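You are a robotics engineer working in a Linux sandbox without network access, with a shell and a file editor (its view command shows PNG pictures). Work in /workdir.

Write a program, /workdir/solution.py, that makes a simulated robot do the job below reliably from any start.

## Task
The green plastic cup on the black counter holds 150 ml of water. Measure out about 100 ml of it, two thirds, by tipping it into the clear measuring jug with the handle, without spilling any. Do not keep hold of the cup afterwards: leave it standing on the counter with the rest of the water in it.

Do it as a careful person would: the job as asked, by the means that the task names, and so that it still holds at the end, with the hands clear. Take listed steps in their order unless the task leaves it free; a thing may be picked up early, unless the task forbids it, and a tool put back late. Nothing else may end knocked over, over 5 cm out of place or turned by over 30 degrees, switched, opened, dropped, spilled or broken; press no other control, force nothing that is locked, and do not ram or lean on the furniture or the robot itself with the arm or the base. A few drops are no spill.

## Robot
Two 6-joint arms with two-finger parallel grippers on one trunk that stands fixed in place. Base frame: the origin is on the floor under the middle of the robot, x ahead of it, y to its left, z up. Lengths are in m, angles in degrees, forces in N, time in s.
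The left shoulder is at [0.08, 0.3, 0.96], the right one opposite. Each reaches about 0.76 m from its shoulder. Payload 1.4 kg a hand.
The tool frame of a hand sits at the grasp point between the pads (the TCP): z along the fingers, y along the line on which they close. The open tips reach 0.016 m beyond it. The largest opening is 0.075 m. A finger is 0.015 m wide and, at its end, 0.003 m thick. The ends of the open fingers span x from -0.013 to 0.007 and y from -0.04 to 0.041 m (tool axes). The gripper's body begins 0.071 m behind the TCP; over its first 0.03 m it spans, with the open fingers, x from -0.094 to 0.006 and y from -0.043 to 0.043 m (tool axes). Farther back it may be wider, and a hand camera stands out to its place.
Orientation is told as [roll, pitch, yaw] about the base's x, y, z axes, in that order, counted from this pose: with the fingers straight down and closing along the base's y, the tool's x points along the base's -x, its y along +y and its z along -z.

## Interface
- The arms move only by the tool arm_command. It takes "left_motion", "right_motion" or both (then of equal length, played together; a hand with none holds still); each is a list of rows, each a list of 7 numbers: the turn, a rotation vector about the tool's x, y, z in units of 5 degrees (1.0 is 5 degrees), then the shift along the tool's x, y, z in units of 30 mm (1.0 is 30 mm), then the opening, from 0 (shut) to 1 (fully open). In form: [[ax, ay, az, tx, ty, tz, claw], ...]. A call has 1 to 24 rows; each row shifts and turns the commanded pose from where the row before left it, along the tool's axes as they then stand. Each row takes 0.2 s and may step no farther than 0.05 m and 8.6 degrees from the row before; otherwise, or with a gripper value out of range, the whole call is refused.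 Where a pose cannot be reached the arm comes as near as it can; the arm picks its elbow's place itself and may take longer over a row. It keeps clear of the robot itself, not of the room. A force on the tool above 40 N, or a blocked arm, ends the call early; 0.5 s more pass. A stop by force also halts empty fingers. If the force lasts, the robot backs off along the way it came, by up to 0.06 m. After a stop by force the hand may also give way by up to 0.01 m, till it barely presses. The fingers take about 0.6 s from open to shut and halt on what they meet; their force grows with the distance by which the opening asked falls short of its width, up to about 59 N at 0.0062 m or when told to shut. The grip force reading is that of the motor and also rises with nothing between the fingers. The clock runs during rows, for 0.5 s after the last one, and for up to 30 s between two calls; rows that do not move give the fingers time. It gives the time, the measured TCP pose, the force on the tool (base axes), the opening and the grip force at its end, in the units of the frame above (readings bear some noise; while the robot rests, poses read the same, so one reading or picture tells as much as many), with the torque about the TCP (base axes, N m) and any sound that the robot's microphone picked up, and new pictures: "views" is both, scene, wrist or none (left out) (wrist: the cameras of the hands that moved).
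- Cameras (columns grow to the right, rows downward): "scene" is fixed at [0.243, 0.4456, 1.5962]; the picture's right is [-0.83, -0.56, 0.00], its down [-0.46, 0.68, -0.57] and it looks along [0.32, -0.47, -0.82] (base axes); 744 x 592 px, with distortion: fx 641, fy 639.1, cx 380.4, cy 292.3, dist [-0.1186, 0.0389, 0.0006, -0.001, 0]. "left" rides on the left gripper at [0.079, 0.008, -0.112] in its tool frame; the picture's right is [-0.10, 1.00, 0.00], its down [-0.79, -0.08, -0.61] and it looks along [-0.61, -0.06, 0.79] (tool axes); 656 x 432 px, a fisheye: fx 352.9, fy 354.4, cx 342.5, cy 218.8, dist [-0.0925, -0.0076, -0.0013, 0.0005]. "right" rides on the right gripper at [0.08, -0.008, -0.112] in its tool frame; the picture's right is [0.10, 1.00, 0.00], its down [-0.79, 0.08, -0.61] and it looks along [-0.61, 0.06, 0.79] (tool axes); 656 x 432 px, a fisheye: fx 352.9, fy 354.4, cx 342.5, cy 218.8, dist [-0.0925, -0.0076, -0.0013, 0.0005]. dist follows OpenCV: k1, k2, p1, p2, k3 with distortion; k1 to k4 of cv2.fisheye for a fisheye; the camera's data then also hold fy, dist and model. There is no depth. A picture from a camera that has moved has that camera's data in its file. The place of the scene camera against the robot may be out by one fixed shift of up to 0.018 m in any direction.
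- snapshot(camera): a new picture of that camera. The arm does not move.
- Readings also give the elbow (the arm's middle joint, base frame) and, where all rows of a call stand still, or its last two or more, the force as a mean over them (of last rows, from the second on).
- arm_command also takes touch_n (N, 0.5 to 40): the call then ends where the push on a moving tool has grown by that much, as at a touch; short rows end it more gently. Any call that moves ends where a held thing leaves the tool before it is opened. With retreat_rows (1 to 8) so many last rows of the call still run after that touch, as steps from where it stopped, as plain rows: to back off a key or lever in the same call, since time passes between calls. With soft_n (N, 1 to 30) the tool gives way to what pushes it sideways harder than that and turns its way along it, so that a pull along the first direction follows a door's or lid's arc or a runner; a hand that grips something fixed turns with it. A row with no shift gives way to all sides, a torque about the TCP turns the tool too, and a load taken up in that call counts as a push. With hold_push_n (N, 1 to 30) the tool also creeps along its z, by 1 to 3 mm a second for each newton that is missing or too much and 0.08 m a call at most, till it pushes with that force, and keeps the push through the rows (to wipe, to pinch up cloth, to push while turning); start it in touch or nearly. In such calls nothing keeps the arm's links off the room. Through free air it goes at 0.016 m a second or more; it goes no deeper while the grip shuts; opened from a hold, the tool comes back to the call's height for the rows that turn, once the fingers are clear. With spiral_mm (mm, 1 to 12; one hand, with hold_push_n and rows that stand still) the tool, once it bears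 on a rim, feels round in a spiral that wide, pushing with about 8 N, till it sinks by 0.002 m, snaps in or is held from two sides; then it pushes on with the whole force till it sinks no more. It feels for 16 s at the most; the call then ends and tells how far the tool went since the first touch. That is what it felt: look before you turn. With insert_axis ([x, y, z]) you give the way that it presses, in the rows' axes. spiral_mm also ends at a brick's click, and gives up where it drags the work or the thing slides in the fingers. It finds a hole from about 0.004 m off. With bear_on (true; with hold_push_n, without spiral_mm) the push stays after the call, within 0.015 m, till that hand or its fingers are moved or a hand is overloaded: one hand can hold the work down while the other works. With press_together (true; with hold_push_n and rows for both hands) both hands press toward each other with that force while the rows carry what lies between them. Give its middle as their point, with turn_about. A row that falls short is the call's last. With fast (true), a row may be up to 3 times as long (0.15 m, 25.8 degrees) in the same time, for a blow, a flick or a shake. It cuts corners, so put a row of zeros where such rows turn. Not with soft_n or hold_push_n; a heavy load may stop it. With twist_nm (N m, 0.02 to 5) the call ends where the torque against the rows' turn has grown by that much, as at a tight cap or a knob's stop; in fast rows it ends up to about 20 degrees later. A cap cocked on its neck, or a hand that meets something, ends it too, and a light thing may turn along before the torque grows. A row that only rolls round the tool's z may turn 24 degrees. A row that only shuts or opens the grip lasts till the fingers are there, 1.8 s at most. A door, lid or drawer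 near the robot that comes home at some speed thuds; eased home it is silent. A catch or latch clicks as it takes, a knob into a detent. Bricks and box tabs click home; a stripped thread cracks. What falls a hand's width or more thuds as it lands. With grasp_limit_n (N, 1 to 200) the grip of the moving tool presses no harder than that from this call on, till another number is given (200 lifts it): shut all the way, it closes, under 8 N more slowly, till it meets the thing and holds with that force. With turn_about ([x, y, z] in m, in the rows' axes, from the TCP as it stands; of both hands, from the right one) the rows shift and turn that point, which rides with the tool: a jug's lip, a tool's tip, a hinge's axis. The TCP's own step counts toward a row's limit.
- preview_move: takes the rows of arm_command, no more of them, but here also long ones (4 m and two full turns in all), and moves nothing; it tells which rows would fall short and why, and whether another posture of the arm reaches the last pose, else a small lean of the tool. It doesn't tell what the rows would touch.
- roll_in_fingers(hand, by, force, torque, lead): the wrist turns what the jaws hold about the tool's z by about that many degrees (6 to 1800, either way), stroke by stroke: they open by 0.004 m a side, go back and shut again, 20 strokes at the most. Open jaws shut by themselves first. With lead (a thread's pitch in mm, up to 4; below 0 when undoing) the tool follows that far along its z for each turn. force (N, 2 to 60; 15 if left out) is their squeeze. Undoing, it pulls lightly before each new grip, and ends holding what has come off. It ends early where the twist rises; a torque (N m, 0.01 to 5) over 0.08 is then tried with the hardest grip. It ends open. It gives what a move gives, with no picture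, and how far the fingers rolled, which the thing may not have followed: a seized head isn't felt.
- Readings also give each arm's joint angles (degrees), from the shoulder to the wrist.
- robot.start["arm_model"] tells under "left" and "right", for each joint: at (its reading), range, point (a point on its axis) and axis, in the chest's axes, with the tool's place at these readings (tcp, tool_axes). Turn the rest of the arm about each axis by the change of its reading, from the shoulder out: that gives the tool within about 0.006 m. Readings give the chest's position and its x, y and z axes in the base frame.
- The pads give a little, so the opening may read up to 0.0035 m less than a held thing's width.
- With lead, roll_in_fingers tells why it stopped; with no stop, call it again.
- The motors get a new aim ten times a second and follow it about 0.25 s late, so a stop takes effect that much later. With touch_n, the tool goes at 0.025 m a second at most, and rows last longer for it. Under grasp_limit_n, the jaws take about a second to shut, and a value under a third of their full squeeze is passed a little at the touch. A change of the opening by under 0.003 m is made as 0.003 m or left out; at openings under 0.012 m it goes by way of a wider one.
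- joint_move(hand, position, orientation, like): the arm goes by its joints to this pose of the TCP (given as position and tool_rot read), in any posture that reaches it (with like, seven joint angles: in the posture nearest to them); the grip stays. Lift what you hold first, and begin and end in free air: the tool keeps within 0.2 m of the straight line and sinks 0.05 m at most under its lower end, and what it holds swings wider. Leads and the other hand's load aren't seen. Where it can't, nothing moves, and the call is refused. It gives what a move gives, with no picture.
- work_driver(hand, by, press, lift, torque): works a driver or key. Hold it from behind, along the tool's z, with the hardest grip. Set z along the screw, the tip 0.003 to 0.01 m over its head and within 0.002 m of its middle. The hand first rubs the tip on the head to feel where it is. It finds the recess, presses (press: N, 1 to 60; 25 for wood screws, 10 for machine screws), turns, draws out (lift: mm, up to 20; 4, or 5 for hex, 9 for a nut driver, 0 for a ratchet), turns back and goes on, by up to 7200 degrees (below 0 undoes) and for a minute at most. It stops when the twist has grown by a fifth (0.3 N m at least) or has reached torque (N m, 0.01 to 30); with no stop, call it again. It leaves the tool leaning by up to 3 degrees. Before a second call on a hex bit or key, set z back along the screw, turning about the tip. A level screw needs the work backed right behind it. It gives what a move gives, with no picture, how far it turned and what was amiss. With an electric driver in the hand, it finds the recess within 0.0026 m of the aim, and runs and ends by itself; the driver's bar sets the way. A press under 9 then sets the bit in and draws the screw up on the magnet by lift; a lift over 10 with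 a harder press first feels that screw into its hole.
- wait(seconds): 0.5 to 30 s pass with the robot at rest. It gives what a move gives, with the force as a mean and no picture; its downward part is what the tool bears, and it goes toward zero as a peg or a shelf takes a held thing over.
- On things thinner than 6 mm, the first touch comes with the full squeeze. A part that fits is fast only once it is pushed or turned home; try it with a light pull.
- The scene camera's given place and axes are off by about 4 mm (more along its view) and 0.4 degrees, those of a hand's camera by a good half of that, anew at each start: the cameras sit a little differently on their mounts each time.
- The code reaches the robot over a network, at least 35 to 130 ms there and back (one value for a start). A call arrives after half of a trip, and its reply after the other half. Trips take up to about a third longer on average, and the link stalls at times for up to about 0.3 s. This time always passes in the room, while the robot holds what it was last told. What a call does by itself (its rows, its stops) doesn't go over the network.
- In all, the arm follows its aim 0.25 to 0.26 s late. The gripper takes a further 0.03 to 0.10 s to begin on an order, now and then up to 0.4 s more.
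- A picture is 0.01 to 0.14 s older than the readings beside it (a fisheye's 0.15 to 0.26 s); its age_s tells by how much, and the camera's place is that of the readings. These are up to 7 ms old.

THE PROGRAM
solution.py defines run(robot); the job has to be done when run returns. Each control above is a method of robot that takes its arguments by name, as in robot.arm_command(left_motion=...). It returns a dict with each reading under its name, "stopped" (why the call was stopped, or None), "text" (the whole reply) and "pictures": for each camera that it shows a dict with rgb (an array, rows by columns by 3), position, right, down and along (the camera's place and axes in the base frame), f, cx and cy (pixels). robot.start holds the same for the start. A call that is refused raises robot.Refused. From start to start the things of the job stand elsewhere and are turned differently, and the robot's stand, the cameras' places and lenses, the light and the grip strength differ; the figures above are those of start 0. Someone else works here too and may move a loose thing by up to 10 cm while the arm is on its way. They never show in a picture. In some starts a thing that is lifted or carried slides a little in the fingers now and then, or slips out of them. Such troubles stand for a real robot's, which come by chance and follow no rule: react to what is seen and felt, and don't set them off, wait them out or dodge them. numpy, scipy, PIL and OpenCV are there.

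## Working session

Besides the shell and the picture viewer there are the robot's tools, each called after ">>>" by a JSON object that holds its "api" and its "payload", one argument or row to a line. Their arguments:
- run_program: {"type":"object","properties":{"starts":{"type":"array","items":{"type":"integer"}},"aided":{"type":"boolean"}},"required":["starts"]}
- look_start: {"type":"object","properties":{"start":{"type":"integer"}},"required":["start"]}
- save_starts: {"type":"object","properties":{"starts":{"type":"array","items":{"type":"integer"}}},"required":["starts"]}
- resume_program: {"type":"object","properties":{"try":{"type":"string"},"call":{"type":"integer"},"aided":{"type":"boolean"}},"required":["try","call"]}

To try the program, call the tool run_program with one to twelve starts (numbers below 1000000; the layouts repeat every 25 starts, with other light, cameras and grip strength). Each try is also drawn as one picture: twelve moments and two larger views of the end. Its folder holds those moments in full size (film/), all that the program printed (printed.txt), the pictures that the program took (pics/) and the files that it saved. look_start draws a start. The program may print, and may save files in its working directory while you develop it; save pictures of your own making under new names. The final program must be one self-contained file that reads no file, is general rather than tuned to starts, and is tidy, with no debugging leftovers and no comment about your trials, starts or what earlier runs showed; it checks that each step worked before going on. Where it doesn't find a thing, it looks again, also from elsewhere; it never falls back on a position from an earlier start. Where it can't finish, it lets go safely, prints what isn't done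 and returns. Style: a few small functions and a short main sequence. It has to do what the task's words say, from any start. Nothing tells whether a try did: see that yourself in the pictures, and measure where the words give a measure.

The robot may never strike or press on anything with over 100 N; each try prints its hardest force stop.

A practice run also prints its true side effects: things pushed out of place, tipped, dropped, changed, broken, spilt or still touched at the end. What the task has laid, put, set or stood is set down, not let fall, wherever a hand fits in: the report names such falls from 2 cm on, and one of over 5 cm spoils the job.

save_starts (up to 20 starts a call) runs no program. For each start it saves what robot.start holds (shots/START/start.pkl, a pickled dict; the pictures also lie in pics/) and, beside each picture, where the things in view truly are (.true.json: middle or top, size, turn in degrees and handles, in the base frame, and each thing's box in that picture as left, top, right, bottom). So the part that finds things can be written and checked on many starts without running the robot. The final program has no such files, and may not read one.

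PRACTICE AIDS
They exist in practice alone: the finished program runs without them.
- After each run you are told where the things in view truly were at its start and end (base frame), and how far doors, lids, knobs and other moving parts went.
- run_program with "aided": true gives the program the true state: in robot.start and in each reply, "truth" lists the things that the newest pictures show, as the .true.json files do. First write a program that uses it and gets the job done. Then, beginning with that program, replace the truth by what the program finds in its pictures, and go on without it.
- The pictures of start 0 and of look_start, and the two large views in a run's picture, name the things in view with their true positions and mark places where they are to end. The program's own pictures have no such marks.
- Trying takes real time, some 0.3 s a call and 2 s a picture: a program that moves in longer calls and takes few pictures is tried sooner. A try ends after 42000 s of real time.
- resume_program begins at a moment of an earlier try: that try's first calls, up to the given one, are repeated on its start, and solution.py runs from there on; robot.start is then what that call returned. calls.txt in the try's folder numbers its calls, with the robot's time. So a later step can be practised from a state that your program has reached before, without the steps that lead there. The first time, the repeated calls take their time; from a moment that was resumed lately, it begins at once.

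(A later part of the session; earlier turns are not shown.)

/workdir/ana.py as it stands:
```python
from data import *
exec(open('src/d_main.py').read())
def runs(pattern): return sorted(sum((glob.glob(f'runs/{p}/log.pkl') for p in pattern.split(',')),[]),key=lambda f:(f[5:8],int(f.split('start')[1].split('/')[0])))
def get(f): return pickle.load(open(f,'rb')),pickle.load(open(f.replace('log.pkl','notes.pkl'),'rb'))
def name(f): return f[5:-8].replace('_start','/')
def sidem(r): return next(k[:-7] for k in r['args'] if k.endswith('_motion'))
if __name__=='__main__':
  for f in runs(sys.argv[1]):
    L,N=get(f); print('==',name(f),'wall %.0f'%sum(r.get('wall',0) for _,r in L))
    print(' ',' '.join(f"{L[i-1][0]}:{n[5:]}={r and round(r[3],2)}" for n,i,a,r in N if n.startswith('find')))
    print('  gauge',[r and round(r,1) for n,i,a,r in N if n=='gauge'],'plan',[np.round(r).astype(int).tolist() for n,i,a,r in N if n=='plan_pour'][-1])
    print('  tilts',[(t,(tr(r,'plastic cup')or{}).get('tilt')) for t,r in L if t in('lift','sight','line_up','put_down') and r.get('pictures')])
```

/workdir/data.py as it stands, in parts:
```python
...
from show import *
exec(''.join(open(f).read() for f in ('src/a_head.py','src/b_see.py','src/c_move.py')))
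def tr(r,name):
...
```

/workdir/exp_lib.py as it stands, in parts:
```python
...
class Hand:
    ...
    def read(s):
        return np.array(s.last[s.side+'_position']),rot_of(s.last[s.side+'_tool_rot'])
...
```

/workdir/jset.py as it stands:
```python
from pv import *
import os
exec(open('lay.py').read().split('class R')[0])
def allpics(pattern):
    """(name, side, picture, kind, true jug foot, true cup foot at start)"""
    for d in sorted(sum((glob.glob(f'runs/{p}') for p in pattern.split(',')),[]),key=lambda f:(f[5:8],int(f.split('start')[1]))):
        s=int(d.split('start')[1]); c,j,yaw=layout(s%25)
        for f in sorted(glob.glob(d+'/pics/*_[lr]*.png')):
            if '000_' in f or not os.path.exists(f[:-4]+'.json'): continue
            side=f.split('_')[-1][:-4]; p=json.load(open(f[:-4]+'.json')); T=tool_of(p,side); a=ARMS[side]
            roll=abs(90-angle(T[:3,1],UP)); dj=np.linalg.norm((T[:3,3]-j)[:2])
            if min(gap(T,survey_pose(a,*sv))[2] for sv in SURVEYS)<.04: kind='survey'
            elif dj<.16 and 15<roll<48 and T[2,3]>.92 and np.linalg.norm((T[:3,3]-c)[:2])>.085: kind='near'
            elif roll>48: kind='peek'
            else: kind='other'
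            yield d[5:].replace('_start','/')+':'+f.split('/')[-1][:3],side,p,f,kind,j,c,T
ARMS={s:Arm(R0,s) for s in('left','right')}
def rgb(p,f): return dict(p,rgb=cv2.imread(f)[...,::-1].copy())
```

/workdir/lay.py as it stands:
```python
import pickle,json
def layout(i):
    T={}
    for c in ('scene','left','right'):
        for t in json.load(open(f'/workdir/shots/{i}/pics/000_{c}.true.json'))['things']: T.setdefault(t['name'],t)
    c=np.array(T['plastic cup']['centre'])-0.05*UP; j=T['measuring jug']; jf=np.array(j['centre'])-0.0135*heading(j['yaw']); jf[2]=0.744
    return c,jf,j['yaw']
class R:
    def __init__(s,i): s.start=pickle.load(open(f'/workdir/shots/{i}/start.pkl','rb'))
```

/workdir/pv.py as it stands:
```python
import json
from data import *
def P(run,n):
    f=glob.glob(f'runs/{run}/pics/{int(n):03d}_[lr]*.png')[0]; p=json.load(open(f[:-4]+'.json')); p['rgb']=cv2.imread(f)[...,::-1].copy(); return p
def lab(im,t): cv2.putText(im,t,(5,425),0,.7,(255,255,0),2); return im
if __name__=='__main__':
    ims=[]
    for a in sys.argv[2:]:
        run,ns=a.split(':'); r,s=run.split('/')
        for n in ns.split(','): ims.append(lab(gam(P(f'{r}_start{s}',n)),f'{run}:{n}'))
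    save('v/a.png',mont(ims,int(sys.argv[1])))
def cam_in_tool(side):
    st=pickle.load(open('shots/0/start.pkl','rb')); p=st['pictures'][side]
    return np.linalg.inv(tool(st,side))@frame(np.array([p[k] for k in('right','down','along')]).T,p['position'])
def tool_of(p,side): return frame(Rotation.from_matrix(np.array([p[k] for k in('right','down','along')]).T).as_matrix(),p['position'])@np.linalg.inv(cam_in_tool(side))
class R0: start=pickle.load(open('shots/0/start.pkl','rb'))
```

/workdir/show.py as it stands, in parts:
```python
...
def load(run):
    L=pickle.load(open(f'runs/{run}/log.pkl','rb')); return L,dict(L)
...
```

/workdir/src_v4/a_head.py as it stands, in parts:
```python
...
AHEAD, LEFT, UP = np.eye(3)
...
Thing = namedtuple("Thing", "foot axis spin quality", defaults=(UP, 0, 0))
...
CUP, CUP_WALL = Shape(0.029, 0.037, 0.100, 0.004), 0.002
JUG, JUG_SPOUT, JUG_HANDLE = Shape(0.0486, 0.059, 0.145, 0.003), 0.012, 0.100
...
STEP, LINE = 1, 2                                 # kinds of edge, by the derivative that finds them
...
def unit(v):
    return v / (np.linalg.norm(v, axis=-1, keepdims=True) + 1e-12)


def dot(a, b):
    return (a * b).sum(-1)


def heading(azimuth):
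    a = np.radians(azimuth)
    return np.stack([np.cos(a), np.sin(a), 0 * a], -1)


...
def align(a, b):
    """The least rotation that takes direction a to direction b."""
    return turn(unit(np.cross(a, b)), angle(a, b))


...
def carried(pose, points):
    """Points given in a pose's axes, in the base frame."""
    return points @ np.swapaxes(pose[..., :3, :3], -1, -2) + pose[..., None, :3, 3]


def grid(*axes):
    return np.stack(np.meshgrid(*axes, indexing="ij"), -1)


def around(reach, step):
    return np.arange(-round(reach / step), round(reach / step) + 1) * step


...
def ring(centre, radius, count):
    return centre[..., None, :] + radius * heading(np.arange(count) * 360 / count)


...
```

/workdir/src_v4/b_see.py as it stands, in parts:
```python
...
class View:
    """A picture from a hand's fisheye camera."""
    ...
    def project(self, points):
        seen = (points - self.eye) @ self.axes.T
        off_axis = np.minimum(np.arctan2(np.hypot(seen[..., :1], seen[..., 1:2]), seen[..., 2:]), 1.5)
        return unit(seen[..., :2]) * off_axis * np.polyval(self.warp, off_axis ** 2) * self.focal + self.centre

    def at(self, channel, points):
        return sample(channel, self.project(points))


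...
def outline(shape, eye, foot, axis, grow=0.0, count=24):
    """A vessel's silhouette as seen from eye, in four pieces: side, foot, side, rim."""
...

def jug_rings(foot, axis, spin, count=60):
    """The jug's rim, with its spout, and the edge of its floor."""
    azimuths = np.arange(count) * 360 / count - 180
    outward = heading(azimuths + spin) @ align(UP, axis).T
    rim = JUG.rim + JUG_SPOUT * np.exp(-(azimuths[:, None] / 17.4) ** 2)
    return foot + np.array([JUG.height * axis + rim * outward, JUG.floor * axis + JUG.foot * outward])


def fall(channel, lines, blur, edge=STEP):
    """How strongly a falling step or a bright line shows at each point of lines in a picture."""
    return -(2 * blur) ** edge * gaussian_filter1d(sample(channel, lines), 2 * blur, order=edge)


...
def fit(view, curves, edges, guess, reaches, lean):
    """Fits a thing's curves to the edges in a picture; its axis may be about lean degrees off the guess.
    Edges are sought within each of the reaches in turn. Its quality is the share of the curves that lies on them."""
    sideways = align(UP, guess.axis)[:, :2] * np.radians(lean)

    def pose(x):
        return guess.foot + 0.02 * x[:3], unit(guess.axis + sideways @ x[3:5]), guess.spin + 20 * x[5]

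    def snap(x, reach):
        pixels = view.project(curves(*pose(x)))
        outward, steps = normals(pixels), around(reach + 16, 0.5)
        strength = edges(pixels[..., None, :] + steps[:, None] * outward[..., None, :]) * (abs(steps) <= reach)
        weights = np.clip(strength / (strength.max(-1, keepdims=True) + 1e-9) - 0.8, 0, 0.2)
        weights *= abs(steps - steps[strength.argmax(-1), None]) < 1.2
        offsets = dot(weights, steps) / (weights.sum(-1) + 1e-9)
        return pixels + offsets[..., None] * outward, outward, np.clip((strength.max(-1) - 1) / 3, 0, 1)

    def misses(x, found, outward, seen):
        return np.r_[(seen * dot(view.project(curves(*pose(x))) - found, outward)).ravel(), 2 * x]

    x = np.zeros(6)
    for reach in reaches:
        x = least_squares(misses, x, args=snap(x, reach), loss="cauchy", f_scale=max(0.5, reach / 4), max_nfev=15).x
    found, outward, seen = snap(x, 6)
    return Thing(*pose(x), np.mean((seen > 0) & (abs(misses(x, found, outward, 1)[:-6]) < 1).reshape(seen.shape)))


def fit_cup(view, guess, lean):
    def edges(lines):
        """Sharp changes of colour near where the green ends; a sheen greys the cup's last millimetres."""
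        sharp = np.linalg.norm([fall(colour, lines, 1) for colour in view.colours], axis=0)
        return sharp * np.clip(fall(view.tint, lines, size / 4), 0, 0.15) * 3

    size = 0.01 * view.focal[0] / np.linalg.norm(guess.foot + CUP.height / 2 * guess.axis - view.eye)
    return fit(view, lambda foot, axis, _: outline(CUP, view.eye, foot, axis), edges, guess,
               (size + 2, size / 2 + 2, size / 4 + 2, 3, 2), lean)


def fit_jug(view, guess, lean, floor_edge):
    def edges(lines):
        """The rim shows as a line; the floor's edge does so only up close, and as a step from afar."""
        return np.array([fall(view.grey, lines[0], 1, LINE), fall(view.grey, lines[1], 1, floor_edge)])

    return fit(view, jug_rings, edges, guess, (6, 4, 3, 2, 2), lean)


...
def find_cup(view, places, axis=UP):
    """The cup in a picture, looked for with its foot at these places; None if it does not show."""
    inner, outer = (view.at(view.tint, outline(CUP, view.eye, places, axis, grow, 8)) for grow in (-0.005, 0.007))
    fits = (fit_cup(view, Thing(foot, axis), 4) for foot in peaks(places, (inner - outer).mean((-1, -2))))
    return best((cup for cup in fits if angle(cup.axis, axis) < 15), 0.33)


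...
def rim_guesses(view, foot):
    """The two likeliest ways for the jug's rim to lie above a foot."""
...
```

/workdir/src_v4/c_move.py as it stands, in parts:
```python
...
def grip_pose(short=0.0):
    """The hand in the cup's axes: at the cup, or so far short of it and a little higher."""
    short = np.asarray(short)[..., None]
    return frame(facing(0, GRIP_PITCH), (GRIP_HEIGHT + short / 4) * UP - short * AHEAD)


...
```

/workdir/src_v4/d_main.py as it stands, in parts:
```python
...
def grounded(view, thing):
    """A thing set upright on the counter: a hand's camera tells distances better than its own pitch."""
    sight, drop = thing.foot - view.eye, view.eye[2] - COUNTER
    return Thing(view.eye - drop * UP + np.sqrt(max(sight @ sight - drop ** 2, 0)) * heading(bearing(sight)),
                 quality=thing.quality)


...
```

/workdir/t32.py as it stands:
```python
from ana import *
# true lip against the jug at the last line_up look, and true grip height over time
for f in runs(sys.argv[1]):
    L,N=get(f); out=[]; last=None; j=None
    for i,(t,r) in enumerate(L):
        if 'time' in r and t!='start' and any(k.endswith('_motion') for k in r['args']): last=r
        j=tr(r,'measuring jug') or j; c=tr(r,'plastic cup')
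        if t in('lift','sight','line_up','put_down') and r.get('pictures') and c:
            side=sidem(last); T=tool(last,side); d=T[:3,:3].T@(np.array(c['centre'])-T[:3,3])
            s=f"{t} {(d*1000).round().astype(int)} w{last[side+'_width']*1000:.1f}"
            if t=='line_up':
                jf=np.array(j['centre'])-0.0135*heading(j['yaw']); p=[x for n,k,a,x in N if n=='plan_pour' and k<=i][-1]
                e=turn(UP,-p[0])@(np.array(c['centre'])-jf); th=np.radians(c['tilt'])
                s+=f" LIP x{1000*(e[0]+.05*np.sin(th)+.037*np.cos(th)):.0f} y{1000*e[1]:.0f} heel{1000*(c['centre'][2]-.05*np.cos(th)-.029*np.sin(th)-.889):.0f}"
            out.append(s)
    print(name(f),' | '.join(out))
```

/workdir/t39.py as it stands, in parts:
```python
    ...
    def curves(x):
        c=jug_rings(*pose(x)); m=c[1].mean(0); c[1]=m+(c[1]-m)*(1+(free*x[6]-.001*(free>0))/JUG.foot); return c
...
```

```bash
cd /workdir && kill 4608; cp -r src src_v4b; python - <<'E'
import re
s=open('src/b_see.py').read()
old=s[s.index('def jug_rings('):s.index('def fall(')]
new='''def jug_rings(foot, axis, spin, swell=0.0, count=60):
    """The jug's rim, with its spout, and the edge of its floor, which looks wider or narrower through water."""
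    azimuths = np.arange(count) * 360 / count - 180
    outward = heading(azimuths + spin) @ align(UP, axis).T
    rim = JUG.rim + JUG_SPOUT * np.exp(-(azimuths[:, None] / 17.4) ** 2)
    return foot + np.array([JUG.height * axis + rim * outward, JUG.floor * axis + (JUG.foot + swell) * outward])


'''
s=s.replace(old,new)
s=s.replace('''        return guess.foot + 0.02 * x[:3], unit(guess.axis + sideways @ x[3:5]), guess.spin + 20 * x[5]

    def snap(x, reach):
        pixels = view.project(curves(*pose(x)))
''','''        return guess.foot + 0.02 * x[:3], unit(guess.axis + sideways @ x[3:5]), guess.spin + 20 * x[5]

    def drawn(x):
        return view.project(curves(*pose(x), 0.004 * x[6]))

    def snap(x, reach):
        pixels = drawn(x)
''')
s=s.replace("dot(view.project(curves(*pose(x))) - found, outward)","dot(drawn(x) - found, outward)")
s=s.replace("x = np.zeros(6)","x = np.zeros(7)").replace("outward, 1)[:-6])","outward, 1)[:-7])")
s=s.replace("lambda foot, axis, _: outline(CUP","lambda foot, axis, *_: outline(CUP")
open('src/b_see.py','w').write(s)
E
cat data.py | head -40; cat > t41.py <<'E'
from jset import *
from scipy.ndimage import grey_opening
import time
exec(open('src/d_main.py').read())
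def thin_lines(view):
    grey = gaussian_filter(view.grey, 0.6)
    lines = gaussian_filter(maximum_filter(np.clip(15 * (grey - grey_opening(grey, 5)) / (grey + 30), 0, 1), 3), 1)
    return lines - gaussian_filter(lines, 6)
O=pickle.load(open('far.pkl','rb')); R=[]
for n,s,sv,wet,f,j,eye,pk,ss,fits in O[int(sys.argv[1])::2]:
    if ss[0]<.15: continue
    v=View(rgb(json.load(open(f[:-4]+'.json')),f)); foot=pk[0]; t0=time.time()
    lines=thin_lines(v)
    bases=foot+around(.08,.02)[:,None]*(v.eye-foot)
    nud=grid(around(.021,.0015),around(.021,.0015),[JUG.height])[:,:,0]
    sc=v.at(lines,ring(bases[:,None,None]+nud,JUG.rim,32)).mean(-1); i=np.unravel_index(sc.argmax(),sc.shape)
    g=Thing(bases[i[0]],unit(nud[i[1:]]))
    a=max((fit_jug(v,g._replace(spin=sp),10,STEP) for sp in range(0,360,40)),key=lambda t:t.quality)
    b=max((fit_jug(v,g._replace(spin=sp),10,STEP) for g in rim_guesses(v,foot) for sp in range(0,360,40)),key=lambda t:t.quality)
    e=[np.linalg.norm(grounded(v,t).foot-j) for t in (Thing(foot),g,a,b,Thing(*fits[0]))]; R.append(e)
    print(n,np.round(np.array(e)*100,1),round(a.quality,2),round(b.quality,2),flush=True)
print(np.percentile(R,[50,75,90,100],axis=0).round(3))
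E
python t41.py 0 > o1.txt & python t41.py 1 > o2.txt; wait; cat o1.txt o2.txt
```

```text
import glob,time,sys
from show import *
exec(''.join(open(f).read() for f in ('src/a_head.py','src/b_see.py','src/c_move.py')))
def tr(r,name):
    for th in r.get('truth') or []:
        if th['name']==name: return th
def items(pattern,tags):
    """(run, tag, picture, cup truth, jug foot, jug yaw, last motion reply, side)"""
    for f in sorted(sum((glob.glob(f'runs/{p}/log.pkl') for p in pattern.split(',')),[]),key=lambda f:(f[5:8],int(f.split('start')[1].split('/')[0]))):
        L=pickle.load(open(f,'rb')); c=j=last=None
        for t,r in L:
            c=tr(r,'plastic cup') or c; j=tr(r,'measuring jug') or j
            if 'time' in r: last=r
            if t in tags and r.get('pictures'):
                side=next(iter(r['pictures'])); jf=j and np.array(j['centre'])-0.0135*heading(j['yaw'])-0.072*UP
                yield f[5:-8].replace('_start','/'),t,r['pictures'][side],c,jf,j and j['yaw'],last,side
def tool(last,side): return frame(Rotation.from_euler('xyz',last[side+'_tool_rot'],degrees=True).as_matrix()@FINGERS_DOWN,last[side+'_position'])
def fmt(th,t): return 'none' if th is None else f'{((th.foot-t)*1000).round().astype(int)} {np.degrees(th.axis[:2]).round(1)} q{th.quality:.2f}'
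def draw(im,v,pts,col=(255,255,0),k=1):
    for q in v.project(pts).reshape(-1,2): cv2.circle(im,tuple(int(round((x+.5)*k-.5)) for x in q),0 if k==1 else 1,col,-1)
def gam(p,g=.7): return (255*(p['rgb']/255)**g).astype(np.uint8)
D='008*,009*'
009/1:003 [0.6 6.9 1.7 1.9 1.7] 0.78 0.78
009/3:003 [1.2 7.5 1.6 1.6 1.2] 0.82 0.8
009/4:003 [4.  2.3 1.5 1.5 1. ] 0.77 0.77
009/6:003 [2.3 2.3 1.3 1.3 1.2] 0.7 0.69
009/7:003 [2.6 4.5 8.8 2.  1.4] 0.44 0.64
009/12:003 [5.7 3.8 2.  1.6 1.3] 0.75 0.74
009/15:003 [4.7 2.  0.7 1.3 0.4] 0.62 0.63
009/18:003 [5.6 2.9 2.6 2.5 2.4] 0.68 0.71
009/20:003 [4.  3.6 2.2 2.2 2. ] 0.9 0.9
009/22:003 [4.6 6.9 9.3 6.  6.8] 0.32 0.35
009/24:003 [4.6 1.7 2.1 2.1 2.2] 0.88 0.88
009/34:003 [6.3 3.  1.3 1.4 1.3] 0.8 0.76
010/0:002 [2.2 2.6 1.9 1.9 2. ] 0.66 0.66
010/0:034 [2.9 1.8 2.2 2.4 1.9] 0.68 0.69
010/0:065 [4.5 1.6 2.8 3.  1.9] 0.68 0.65
010/2:004 [4.  2.1 2.  2.  2.1] 0.78 0.78
010/2:057 [2.5 2.8 2.4 2.4 2. ] 0.73 0.73
010/3:004 [0.6 1.2 1.4 1.4 0.9] 0.73 0.73
010/3:057 [0.5 1.9 1.6 2.1 1.7] 0.68 0.7
010/5:004 [3.3 1.9 1.4 1.4 1.4] 0.82 0.82
010/5:058 [2.6 1.2 2.  2.  1.3] 0.73 0.74
010/8:004 [2.3 2.7 0.7 0.7 0.3] 0.84 0.85
010/8:056 [2.1 1.3 1.2 1.2 0.4] 0.74 0.74
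010/11:005 [4.  0.7 0.8 0.8 0.9] 0.77 0.77
010/11:055 [2.4 0.9 1.8 1.7 0.8] 0.72 0.74
010/12:004 [ 4.7 11.3 11.4  1.4  0.4] 0.57 0.69
010/12:058 [5.4 0.9 0.7 0.7 1.6] 0.62 0.62
010/15:005 [3.7 3.7 1.2 1.2 1. ] 0.78 0.79
010/15:057 [2.2 0.6 2.2 2.3 0.9] 0.71 0.71
010/15:069 [3.  8.4 2.4 2.4 1.6] 0.73 0.74
011/1:005 [3.6 0.6 0.7 0.7 1. ] 0.76 0.76
011/4:004 [4.  3.  0.9 0.9 1. ] 0.58 0.58
011/4:016 [4.  3.2 2.2 5.8 2.2] 0.61 0.62
011/6:005 [2.4 2.4 2.2 1.9 1.6] 0.7 0.71
011/6:061 [1.5 1.5 2.9 3.1 1.5] 0.68 0.68
011/6:072 [4.2 1.1 3.3 3.3 2.1] 0.74 0.77
011/7:005 [2.3 3.7 1.6 1.6 1.8] 0.69 0.71
011/9:004 [0.4 2.8 0.8 0.7 0.8] 0.8 0.79
011/9:065 [0.9 2.7 1.2 1.3 0.7] 0.72 0.72
011/18:004 [3.1 3.1 4.3 6.2 4.9] 0.6 0.57
011/24:005 [0.5 1.5 1.2 1.2 1.1] 0.79 0.79
011/34:005 [0.4 2.8 1.1 1.1 1.2] 0.81 0.81
012/101:004 [3.  1.5 0.7 0.7 1. ] 0.8 0.8
[[0.03  0.024 0.017 0.016 0.013]
 [0.04  0.031 0.022 0.022 0.019]
 [0.047 0.064 0.032 0.031 0.022]
 [0.063 0.113 0.114 0.062 0.068]]
009/1:004 [3.4 0.3 0.8 0.8 1. ] 0.76 0.76
009/3:004 [0.6 1.2 1.5 1.3 1.2] 0.68 0.72
009/4:004 [4.6 1.1 1.1 1.1 1.2] 0.62 0.62
009/6:004 [2.4 2.4 1.9 2.1 1.7] 0.69 0.7
009/7:004 [3.5 2.1 1.5 1.5 1.7] 0.66 0.74
009/12:004 [ 4.7 11.3 11.6  0.3  0.2] 0.55 0.64
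009/15:004 [3.2 1.6 1.3 1.3 1. ] 0.78 0.78
009/18:004 [3.1 4.6 4.5 4.4 2.9] 0.56 0.57
009/20:004 [3.7 1.2 0.7 0.7 0.9] 0.83 0.82
009/22:004 [1.2 1.9 1.6 1.6 1.5] 0.84 0.84
009/24:004 [0.5 1.6 1.1 1.1 1.1] 0.8 0.8
009/34:004 [1.3 2.  1.1 1.1 1.1] 0.81 0.81
010/0:005 [2.9 1.5 1.9 2.3 1.6] 0.73 0.73
010/0:037 [2.2 8.  8.1 1.8 2.1] 0.5 0.57
010/2:002 [2.5 3.5 2.6 2.6 2.3] 0.72 0.72
010/2:055 [2.5 4.9 3.5 3.5 2.3] 0.69 0.7
010/3:002 [1.2 7.5 1.8 1.9 1.1] 0.79 0.81
010/5:002 [5.4 1.9 2.2 2.2 1.9] 0.88 0.86
010/5:056 [5.9 1.2 3.3 3.4 1.8] 0.77 0.74
010/8:002 [2.1 3.2 2.9 2.9 2.8] 0.74 0.74
010/8:054 [2.8 5.3 4.8 4.6 4.9] 0.54 0.54
010/11:002 [3.5 0.3 1.  1.1 0.6] 0.75 0.76
010/11:053 [3.5 3.5 2.8 2.5 0.6] 0.69 0.68
010/12:002 [6.2 4.3 1.9 1.8 1.5] 0.77 0.79
010/15:002 [5.7 7.3 1.9 1.3 0.7] 0.38 0.62
010/15:055 [4.3 1.1 2.7 2.9 1.1] 0.6 0.59
010/15:066 [6.6 1.4 2.5 3.  1.6] 0.66 0.68
011/1:002 [0.6 5.3 1.7 1.7 1.6] 0.77 0.76
011/4:002 [4.  0.7 1.1 1.1 0.8] 0.73 0.73
011/4:013 [3.5 0.6 1.4 1.5 1. ] 0.69 0.68
011/6:002 [2.3 3.9 1.2 1.1 1.1] 0.68 0.66
011/6:059 [2.3 0.6 2.3 2.3 0.8] 0.62 0.62
011/6:069 [3.8 0.7 2.4 2.7 1.3] 0.72 0.71
011/7:002 [2.8 2.8 2.  1.8 1.8] 0.63 0.64
011/9:002 [6.8 3.5 1.9 1.9 1.8] 0.76 0.77
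011/9:062 [6.8 5.1 3.  3.  1.9] 0.74 0.74
011/18:002 [5.6 2.2 2.6 2.6 2.4] 0.71 0.72
011/24:002 [4.6 1.7 2.2 2.2 2.2] 0.85 0.85
011/34:002 [6.3 1.3 1.4 1.4 1.3] 0.72 0.73
012/101:002 [0.9 6.4 2.2 2.2 2.2] 0.79 0.79
012/110:002 [1.3 2.6 1.3 1.3 1.1] 0.79 0.79
[[0.034 0.021 0.019 0.018 0.015]
 [0.046 0.043 0.026 0.026 0.019]
 [0.062 0.064 0.035 0.03  0.023]
 [0.068 0.113 0.116 0.046 0.049]]
```

```bash
cd /workdir && python t32.py '011*,010*,009*' | sed 's/LIP[^|]*//g' | cut -c1-420
```

```text
Traceback (most recent call last):
  File "/workdir/t32.py", line 4, in <module>
    L,N=get(f); out=[]; last=None; j=None
        ~~~^^^
  File "/workdir/ana.py", line 4, in get
    def get(f): return pickle.load(open(f,'rb')),pickle.load(open(f.replace('log.pkl','notes.pkl'),'rb'))
                                                             ~~~~^^^^^^^^^^^^^^^^^^^^^^^^^^^^^^^^^^^^^^^
FileNotFoundError: [Errno 2] No such file or directory: 'runs/009_start1/notes.pkl'
```

```bash
cd /workdir && head -30 runs/012_start110/calls.txt; wc -l runs/012_start1*/calls.txt; cat runs/012_start1{10,14,19,21,16}/printed.txt
```

```text
1 2.2 s arm_command
2 2.4 s snapshot
3 5.1 s arm_command
4 5.2 s snapshot
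5 6.8 s arm_command
6 6.9 s snapshot
7 13.2 s arm_command
8 13.4 s snapshot
9 23.5 s arm_command
10 23.7 s snapshot
11 29.3 s arm_command
12 29.4 s snapshot
13 31.4 s arm_command
14 31.6 s snapshot
15 33.1 s arm_command
16 33.2 s snapshot
17 34.8 s arm_command
18 36.6 s arm_command
19 39.5 s arm_command
20 39.6 s snapshot
21 41.2 s arm_command
22 45.8 s arm_command
23 46.0 s snapshot
24 52.4 s arm_command
25 52.5 s snapshot
26 59.0 s arm_command
27 59.2 s snapshot
28 67.9 s arm_command
29 68.0 s snapshot
30 75.1 s arm_command
   78 runs/012_start101/calls.txt
   93 runs/012_start110/calls.txt
   46 runs/012_start113/calls.txt
   96 runs/012_start114/calls.txt
   71 runs/012_start116/calls.txt
   45 runs/012_start117/calls.txt
   43 runs/012_start118/calls.txt
   50 runs/012_start119/calls.txt
   44 runs/012_start120/calls.txt
  273 runs/012_start121/calls.txt
   48 runs/012_start122/calls.txt
   45 runs/012_start123/calls.txt
  932 total
Setback: the jug does not show beside the cup.
Done: the cup held 152 ml and was last seen standing with 59 ml.
Setback: the jug does not show beside the cup.
Done: the cup held 151 ml and was last seen standing with 52 ml.
Done: the cup held 150 ml and was last seen standing with 54 ml.
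Setback: the left arm does not reach over the jug.
Setback: the jug does not show beside the cup.
Setback: the jug does not show beside the cup.
Setback: the jug does not show beside the cup.
Not done as asked: the cup held 151 ml and was last seen standing with 69 ml.
Setback: the water in the cup does not show.
Setback: the left arm did not finish its move (stopped in row 19 (left hand): the force on the tool passed its limit at 40 N (the readings are from after the stop); the commanded pose is now the measured one).
Done: the cup held 152 ml and was last seen standing with 53 ml.
```

```bash
cd /workdir && python t32.py '011*,010*' | sed 's/LIP[^|]*//g' | cut -c1-420
```

```text
010/0 lift [ -6 -12  -5] w69.1 | sight [ -4  -2 -11] w69.1 | sight [ -4  -1 -11] w69.1 | put_down [ -6 -11  -7] w68.9
010/2 lift [-3  2 -7] w68.6 | sight [ 0  1 -4] w68.6 | put_down [-3 -2 -8] w68.3
010/3 lift [2 1 5] w68.9 | sight [-2 -1  3] w68.9 | put_down [2 2 5] w68.9
010/5 lift [ 9 -3 11] w68.8 | sight [ 9  3 11] w68.8 | put_down [ 9 -1 11] w68.5
010/8 lift [17 10 13] w68.3 | sight [ 8 -4 14] w68.3 | put_down [17 11 11] w67.9
010/11 lift [-3 -1  1] w67.6 | sight [-5  0  0] w67.2 | put_down [-4 -1  0] w67.0
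010/12 lift [-15 -16  -4] w68.0 | sight [ -9   4 -11] w68.0 | put_down [-15 -14  -6] w67.8
010/15 lift [11 -5  9] w69.0 | sight [10  2  8] w69.0 | put_down [11 -5  9] w68.6
011/1 lift [-7  1 -6] w69.1 | put_down [-9  3 -5] w67.3 | lift [9 7 9] w69.1 | sight [ 6 -1  4] w68.5 | line_up [ 5 -1  5] w68.5 | put_down [4 4 6] w67.3
011/4 lift [3 1 2] w69.4 | sight [2 2 3] w69.4 | line_up [3 2 3] w69.4 | put_down [3 2 2] w69.2
011/6 lift [ 7 -3  7] w69.9 | sight [10  3  9] w69.9 | line_up [9 3 9] w69.9 | put_down [ 8 -1  7] w69.6 | lift [ 7 -3  6] w69.2 | sight [9 3 6] w69.2 | line_up [9 3 8] w69.2 | put_down [ 7 -1  5] w69.2
011/7 lift [ 2 -1  6] w69.1 | sight [ 4  2 10] w69.1 | line_up [2 1 9] w69.1 | put_down [ 0 -1  7] w67.7
011/9 lift [-5 -2  1] w68.3 | sight [-5  0  0] w68.3 | line_up [-4  0  1] w68.3 | put_down [-6 -2  1] w68.0 | lift [-5 -3  1] w68.0 | sight [-6 -1  0] w68.0 | line_up [-5  0  1] w68.0 | put_down [-5 -4  0] w68.0
011/18 lift [ 8 -3 11] w68.5 | sight [ 6  1 13] w68.5 | line_up [ 7  2 13] w68.5 | line_up [ 7  1 12] w68.5 | put_down [ 7 -6  9] w68.1
011/24 lift [18 -3 19] w69.7 | sight [17 -2 21] w69.7 | line_up [17 -1 21] w69.7 | put_down [17 -6 20] w69.4
011/34 lift [-3 -2 -1] w67.8 | sight [-4  0 -2] w67.8 | line_up [-3 -1 -1] w67.8 | put_down [-4 -1 -1] w67.6
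```

```bash
cd /workdir && cat > t42.py <<'E'
from jset import *
import time
def load_fit(v,T,slides):
    usual=T@np.linalg.inv(grip_pose())
    c=find_cup(v,carried(usual,slides),usual[:3,2])
    if c is None: return None,'none'
    g=np.linalg.inv(usual); return c,f'foot {(carried(g,c.foot[None])[0]*1000).round().astype(int)} ax {np.degrees((g[:3,:3]@c.axis)[:2]).round(1)} q{c.quality:.2f}'
A=grid(around(0.016,0.004),around(0.004,0.004),np.arange(-0.045,0.02,0.003))
B=grid(np.arange(-0.016,0.033,0.004),around(0.004,0.004),np.arange(-0.057,0.02,0.003))
for n,s,p,f,k,j,c,T in allpics(sys.argv[1]):
    if k in('survey','peek'): continue
    v=View(rgb(p,f)); 
    if v.at(v.tint,carried(T@np.linalg.inv(grip_pose()),np.array([[-.03,0,.035]])))[0]<.1 and k!='near': continue
    print(n,k,'z%.3f'%T[2,3],load_fit(v,T,A)[1],'|',load_fit(v,T,B)[1],flush=True)
E
python t42.py '012_start110,012_start114,012_start119' > o1.txt & python t42.py '012_start121' > o2.txt; wait; cat o1.txt o2.txt
```

```text
012/110:016 other z0.829 none | none
012/110:018 other z0.812 foot [ 61  -1 -13] ax [0.3 0. ] q0.77 | foot [ 61  -1 -13] ax [0.4 0. ] q0.77
012/110:020 other z0.807 foot [30 -1 -7] ax [1.8 0.2] q0.78 | foot [30 -1 -7] ax [1.8 0.1] q0.78
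012/110:025 other z0.961 foot [ 20   2 -46] ax [-10.5  -1.3] q0.65 | foot [ 20   2 -46] ax [-10.6  -1.3] q0.64
012/110:029 near z1.042 foot [ 20   3 -46] ax [-11.2  -1.5] q0.52 | foot [ 20   3 -46] ax [-11.2  -1.5] q0.52
012/110:038 near z1.042 none | none
012/110:047 near z1.043 none | none
012/110:057 other z0.939 foot [ 13   5 -45] ax [-6.3 -3.5] q0.35 | foot [ 13   5 -45] ax [-6.3 -3.5] q0.35
012/110:080 other z0.826 none | none
012/110:082 other z0.812 foot [ 64  -1 -14] ax [0.5 0.1] q0.77 | foot [ 64  -1 -14] ax [0.5 0.1] q0.77
012/110:085 other z0.809 foot [ 29  -2 -10] ax [1.1 0.3] q0.73 | foot [ 29  -2 -10] ax [1.2 0.3] q0.73
012/110:090 other z0.964 foot [ 5 -1  1] ax [-1.9  0.7] q0.54 | foot [ 5 -1  1] ax [-1.9  0.7] q0.54
012/110:093 near z1.013 foot [0 0 5] ax [2.8 0.1] q0.41 | foot [0 0 5] ax [2.9 0.5] q0.43
012/110:096 near z0.970 foot [1 0 4] ax [ 3.  -0.7] q0.44 | foot [1 0 4] ax [ 3.  -0.7] q0.44
012/110:102 other z0.890 foot [1 0 4] ax [ 1.7 -0.1] q0.43 | foot [1 0 4] ax [ 1.7 -0.1] q0.43
012/114:016 other z0.824 none | none
012/114:018 other z0.799 none | foot [63  2 -9] ax [0.3 0.1] q0.68
012/114:020 other z0.800 foot [26  1 -8] ax [ 2.2 -0.2] q0.73 | foot [26  1 -8] ax [ 2.2 -0.2] q0.73
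012/114:025 other z0.950 foot [ 18   2 -34] ax [-9.9 -1. ] q0.70 | foot [ 18   2 -34] ax [-9.9 -1. ] q0.70
012/114:029 near z1.038 foot [ 18   2 -34] ax [-11.   -1.1] q0.62 | foot [ 18   2 -34] ax [-11.   -1.1] q0.62
012/114:038 near z1.034 foot [ 18   3 -34] ax [-11.3  -1.2] q0.55 | foot [ 18   3 -34] ax [-11.3  -1.2] q0.55
012/114:047 near z1.032 foot [ 18   3 -34] ax [-11.2  -1.1] q0.67 | foot [ 18   3 -34] ax [-11.2  -1.1] q0.67
012/114:057 other z0.914 foot [ 20   2 -35] ax [-12.5  -0.8] q0.71 | foot [ 20   2 -35] ax [-12.5  -0.8] q0.71
012/114:084 other z0.827 none | none
012/114:086 other z0.799 none | foot [62  3 -9] ax [-0.1  0.4] q0.66
012/114:089 other z0.799 foot [26  2 -7] ax [ 2.7 -0.3] q0.69 | foot [26  2 -7] ax [ 2.7 -0.3] q0.69
012/114:093 other z0.952 foot [5 1 1] ax [-2.1 -0.4] q0.47 | foot [5 1 1] ax [-1.5 -0.4] q0.51
012/114:097 near z1.024 none | none
012/114:099 near z0.959 foot [5 1 1] ax [-2.5 -0.2] q0.50 | foot [5 1 1] ax [-2.5 -0.2] q0.50
012/114:105 other z0.879 foot [10  0  2] ax [-5.2  0.6] q0.46 | foot [10  0  2] ax [-5.1  0.6] q0.46
012/119:016 other z0.826 none | foot [117   5 -38] ax [-0.   1.3] q0.90
012/119:018 other z0.802 foot [ 62   2 -12] ax [ 0.8 -0.2] q0.82 | foot [ 62   2 -12] ax [ 0.8 -0.2] q0.82
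012/119:020 other z0.800 foot [29 -1 -8] ax [1.6 0.1] q0.81 | foot [29 -1 -8] ax [1.5 0.1] q0.81
012/119:025 other z0.952 foot [  9   1 -23] ax [-2.8 -0.3] q0.69 | foot [  9   1 -23] ax [-2.8 -0.3] q0.69
012/119:030 near z1.040 foot [  6   1 -20] ax [-1.9 -0.6] q0.52 | foot [  6   1 -20] ax [-1.9 -0.6] q0.53
012/119:039 near z1.018 foot [  7   1 -20] ax [-2.6 -0.7] q0.64 | foot [  7   1 -20] ax [-2.6 -0.7] q0.65
012/119:042 near z0.984 foot [  7   1 -20] ax [-2.7 -0.6] q0.73 | foot [  7   1 -20] ax [-2.7 -0.6] q0.74
012/119:049 other z0.901 foot [  8   2 -17] ax [-4.  -0.8] q0.66 | foot [  8   2 -17] ax [-4.  -0.8] q0.66
012/121:022 other z0.825 none | foot [113  -6  14] ax [-1.6  3.3] q0.36
012/121:024 other z0.819 foot [ 61  -3 -15] ax [-0.4 -0.2] q0.82 | foot [ 61  -3 -15] ax [-0.4 -0.2] q0.83
012/121:026 other z0.816 foot [ 29  -3 -11] ax [2.1 0.3] q0.84 | foot [ 29  -3 -11] ax [2.1 0.3] q0.84
012/121:031 other z0.959 foot [ 19   0 -32] ax [-12.1  -0.4] q0.67 | foot [ 19   0 -32] ax [-12.1  -0.4] q0.67
012/121:036 other z0.938 foot [ 18   0 -32] ax [-11.9  -0.6] q0.67 | foot [ 18   0 -32] ax [-11.9  -0.6] q0.67
012/121:067 other z0.825 none | foot [110  -5  13] ax [-1.1  3. ] q0.34
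012/121:069 other z0.819 foot [ 61  -3 -15] ax [-0.   0.3] q0.73 | foot [ 61  -3 -15] ax [0.1 0.3] q0.71
012/121:071 other z0.814 foot [30 -2 -9] ax [1.6 0.2] q0.74 | foot [30 -2 -9] ax [1.5 0.2] q0.74
012/121:076 other z0.963 foot [ 6  0 -2] ax [-3.2 -0.4] q0.49 | foot [ 6  0 -2] ax [-3.2 -0.4] q0.49
012/121:080 near z1.029 foot [ 6  0 -2] ax [-3.4 -0.4] q0.45 | foot [ 6  0 -2] ax [-3.4 -0.4] q0.45
012/121:083 near z0.970 foot [ 5  1 -2] ax [-2.1 -0.6] q0.49 | foot [ 5  1 -2] ax [-2.1 -0.6] q0.49
012/121:089 other z0.900 foot [12 -1  2] ax [-7.9  0.1] q0.40 | foot [12 -1  2] ax [-7.9  0.1] q0.40
012/121:127 other z0.825 none | none
012/121:129 other z0.817 foot [ 61   0 -13] ax [0.3 0.3] q0.67 | foot [ 60   0 -13] ax [0.5 0.3] q0.67
012/121:131 other z0.814 foot [30  1 -9] ax [ 1.2 -0.1] q0.71 | foot [30  1 -9] ax [ 1.2 -0.1] q0.71
012/121:135 other z0.968 foot [ 2  0 -2] ax [-0.1 -0.1] q0.54 | foot [ 2  0 -2] ax [-0.1 -0.1] q0.54
012/121:139 near z1.023 foot [-1  0  4] ax [ 1.8 -0.5] q0.33 | foot [-1  0  4] ax [ 1.8 -0.5] q0.33
012/121:149 near z0.989 foot [0 0 4] ax [ 1.1 -0.4] q0.42 | foot [0 0 4] ax [ 1.1 -0.4] q0.42
012/121:159 near z1.007 foot [0 0 4] ax [ 1.5 -0.9] q0.43 | foot [0 0 4] ax [ 1.5 -0.9] q0.43
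012/121:169 other z0.894 foot [0 0 2] ax [ 3.8 -1.6] q0.36 | foot [0 0 2] ax [ 3.8 -1.6] q0.36
012/121:198 other z0.826 none | none
012/121:200 other z0.816 foot [ 33  -4 -22] ax [-3.   0.2] q0.43 | foot [ 62   1 -13] ax [-1.   0.6] q0.79
012/121:202 other z0.812 foot [29  4 -8] ax [-0.1 -0.4] q0.74 | foot [29  4 -8] ax [-0.1 -0.4] q0.75
012/121:206 other z0.971 foot [ 0  0 -4] ax [ 1.6 -0.5] q0.47 | foot [ 0  0 -4] ax [ 1.6 -0.5] q0.47
012/121:210 near z1.024 foot [ 0  0 -4] ax [ 1.5 -0.4] q0.55 | foot [ 0  0 -4] ax [ 1.5 -0.4] q0.55
012/121:219 near z1.000 foot [ 0  0 -4] ax [ 1.5 -0.4] q0.51 | foot [ 0  0 -4] ax [ 1.5 -0.4] q0.51
012/121:228 near z1.015 foot [ 1  0 -4] ax [ 0.8 -0.4] q0.56 | foot [ 1  0 -4] ax [ 0.8 -0.4] q0.56
012/121:238 other z0.899 foot [ 3 -1 -4] ax [-1.1  0.7] q0.44 | foot [ 3 -1 -4] ax [-1.1  0.7] q0.44
012/121:266 other z0.826 none | none
012/121:268 other z0.818 foot [ 29  -4 -23] ax [-2.4  0.1] q0.36 | foot [ 60   1 -13] ax [0.2 0.5] q0.80
012/121:270 other z0.814 foot [ 30   1 -10] ax [ 0.8 -0.5] q0.78 | foot [ 30   1 -10] ax [ 0.8 -0.4] q0.77
012/121:275 other z0.968 foot [ 3  0 -2] ax [-1.2 -0.5] q0.55 | foot [ 3  0 -2] ax [-1.2 -0.5] q0.55
012/121:278 near z1.026 foot [ 2  1 -2] ax [ 0.4 -1. ] q0.52 | foot [ 2  1 -2] ax [ 0.4 -1. ] q0.52
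012/121:287 near z1.005 foot [ 3  1 -2] ax [-0.6 -0.8] q0.57 | foot [ 3  1 -2] ax [-0.6 -0.8] q0.57
012/121:296 near z1.005 foot [ 4  1 -2] ax [-1.2 -0.6] q0.55 | foot [ 4  1 -2] ax [-1.2 -0.6] q0.55
012/121:306 other z0.901 foot [ 5 -2  1] ax [-2.6  1. ] q0.47 | foot [ 5 -2  1] ax [-2.6  1. ] q0.47
```

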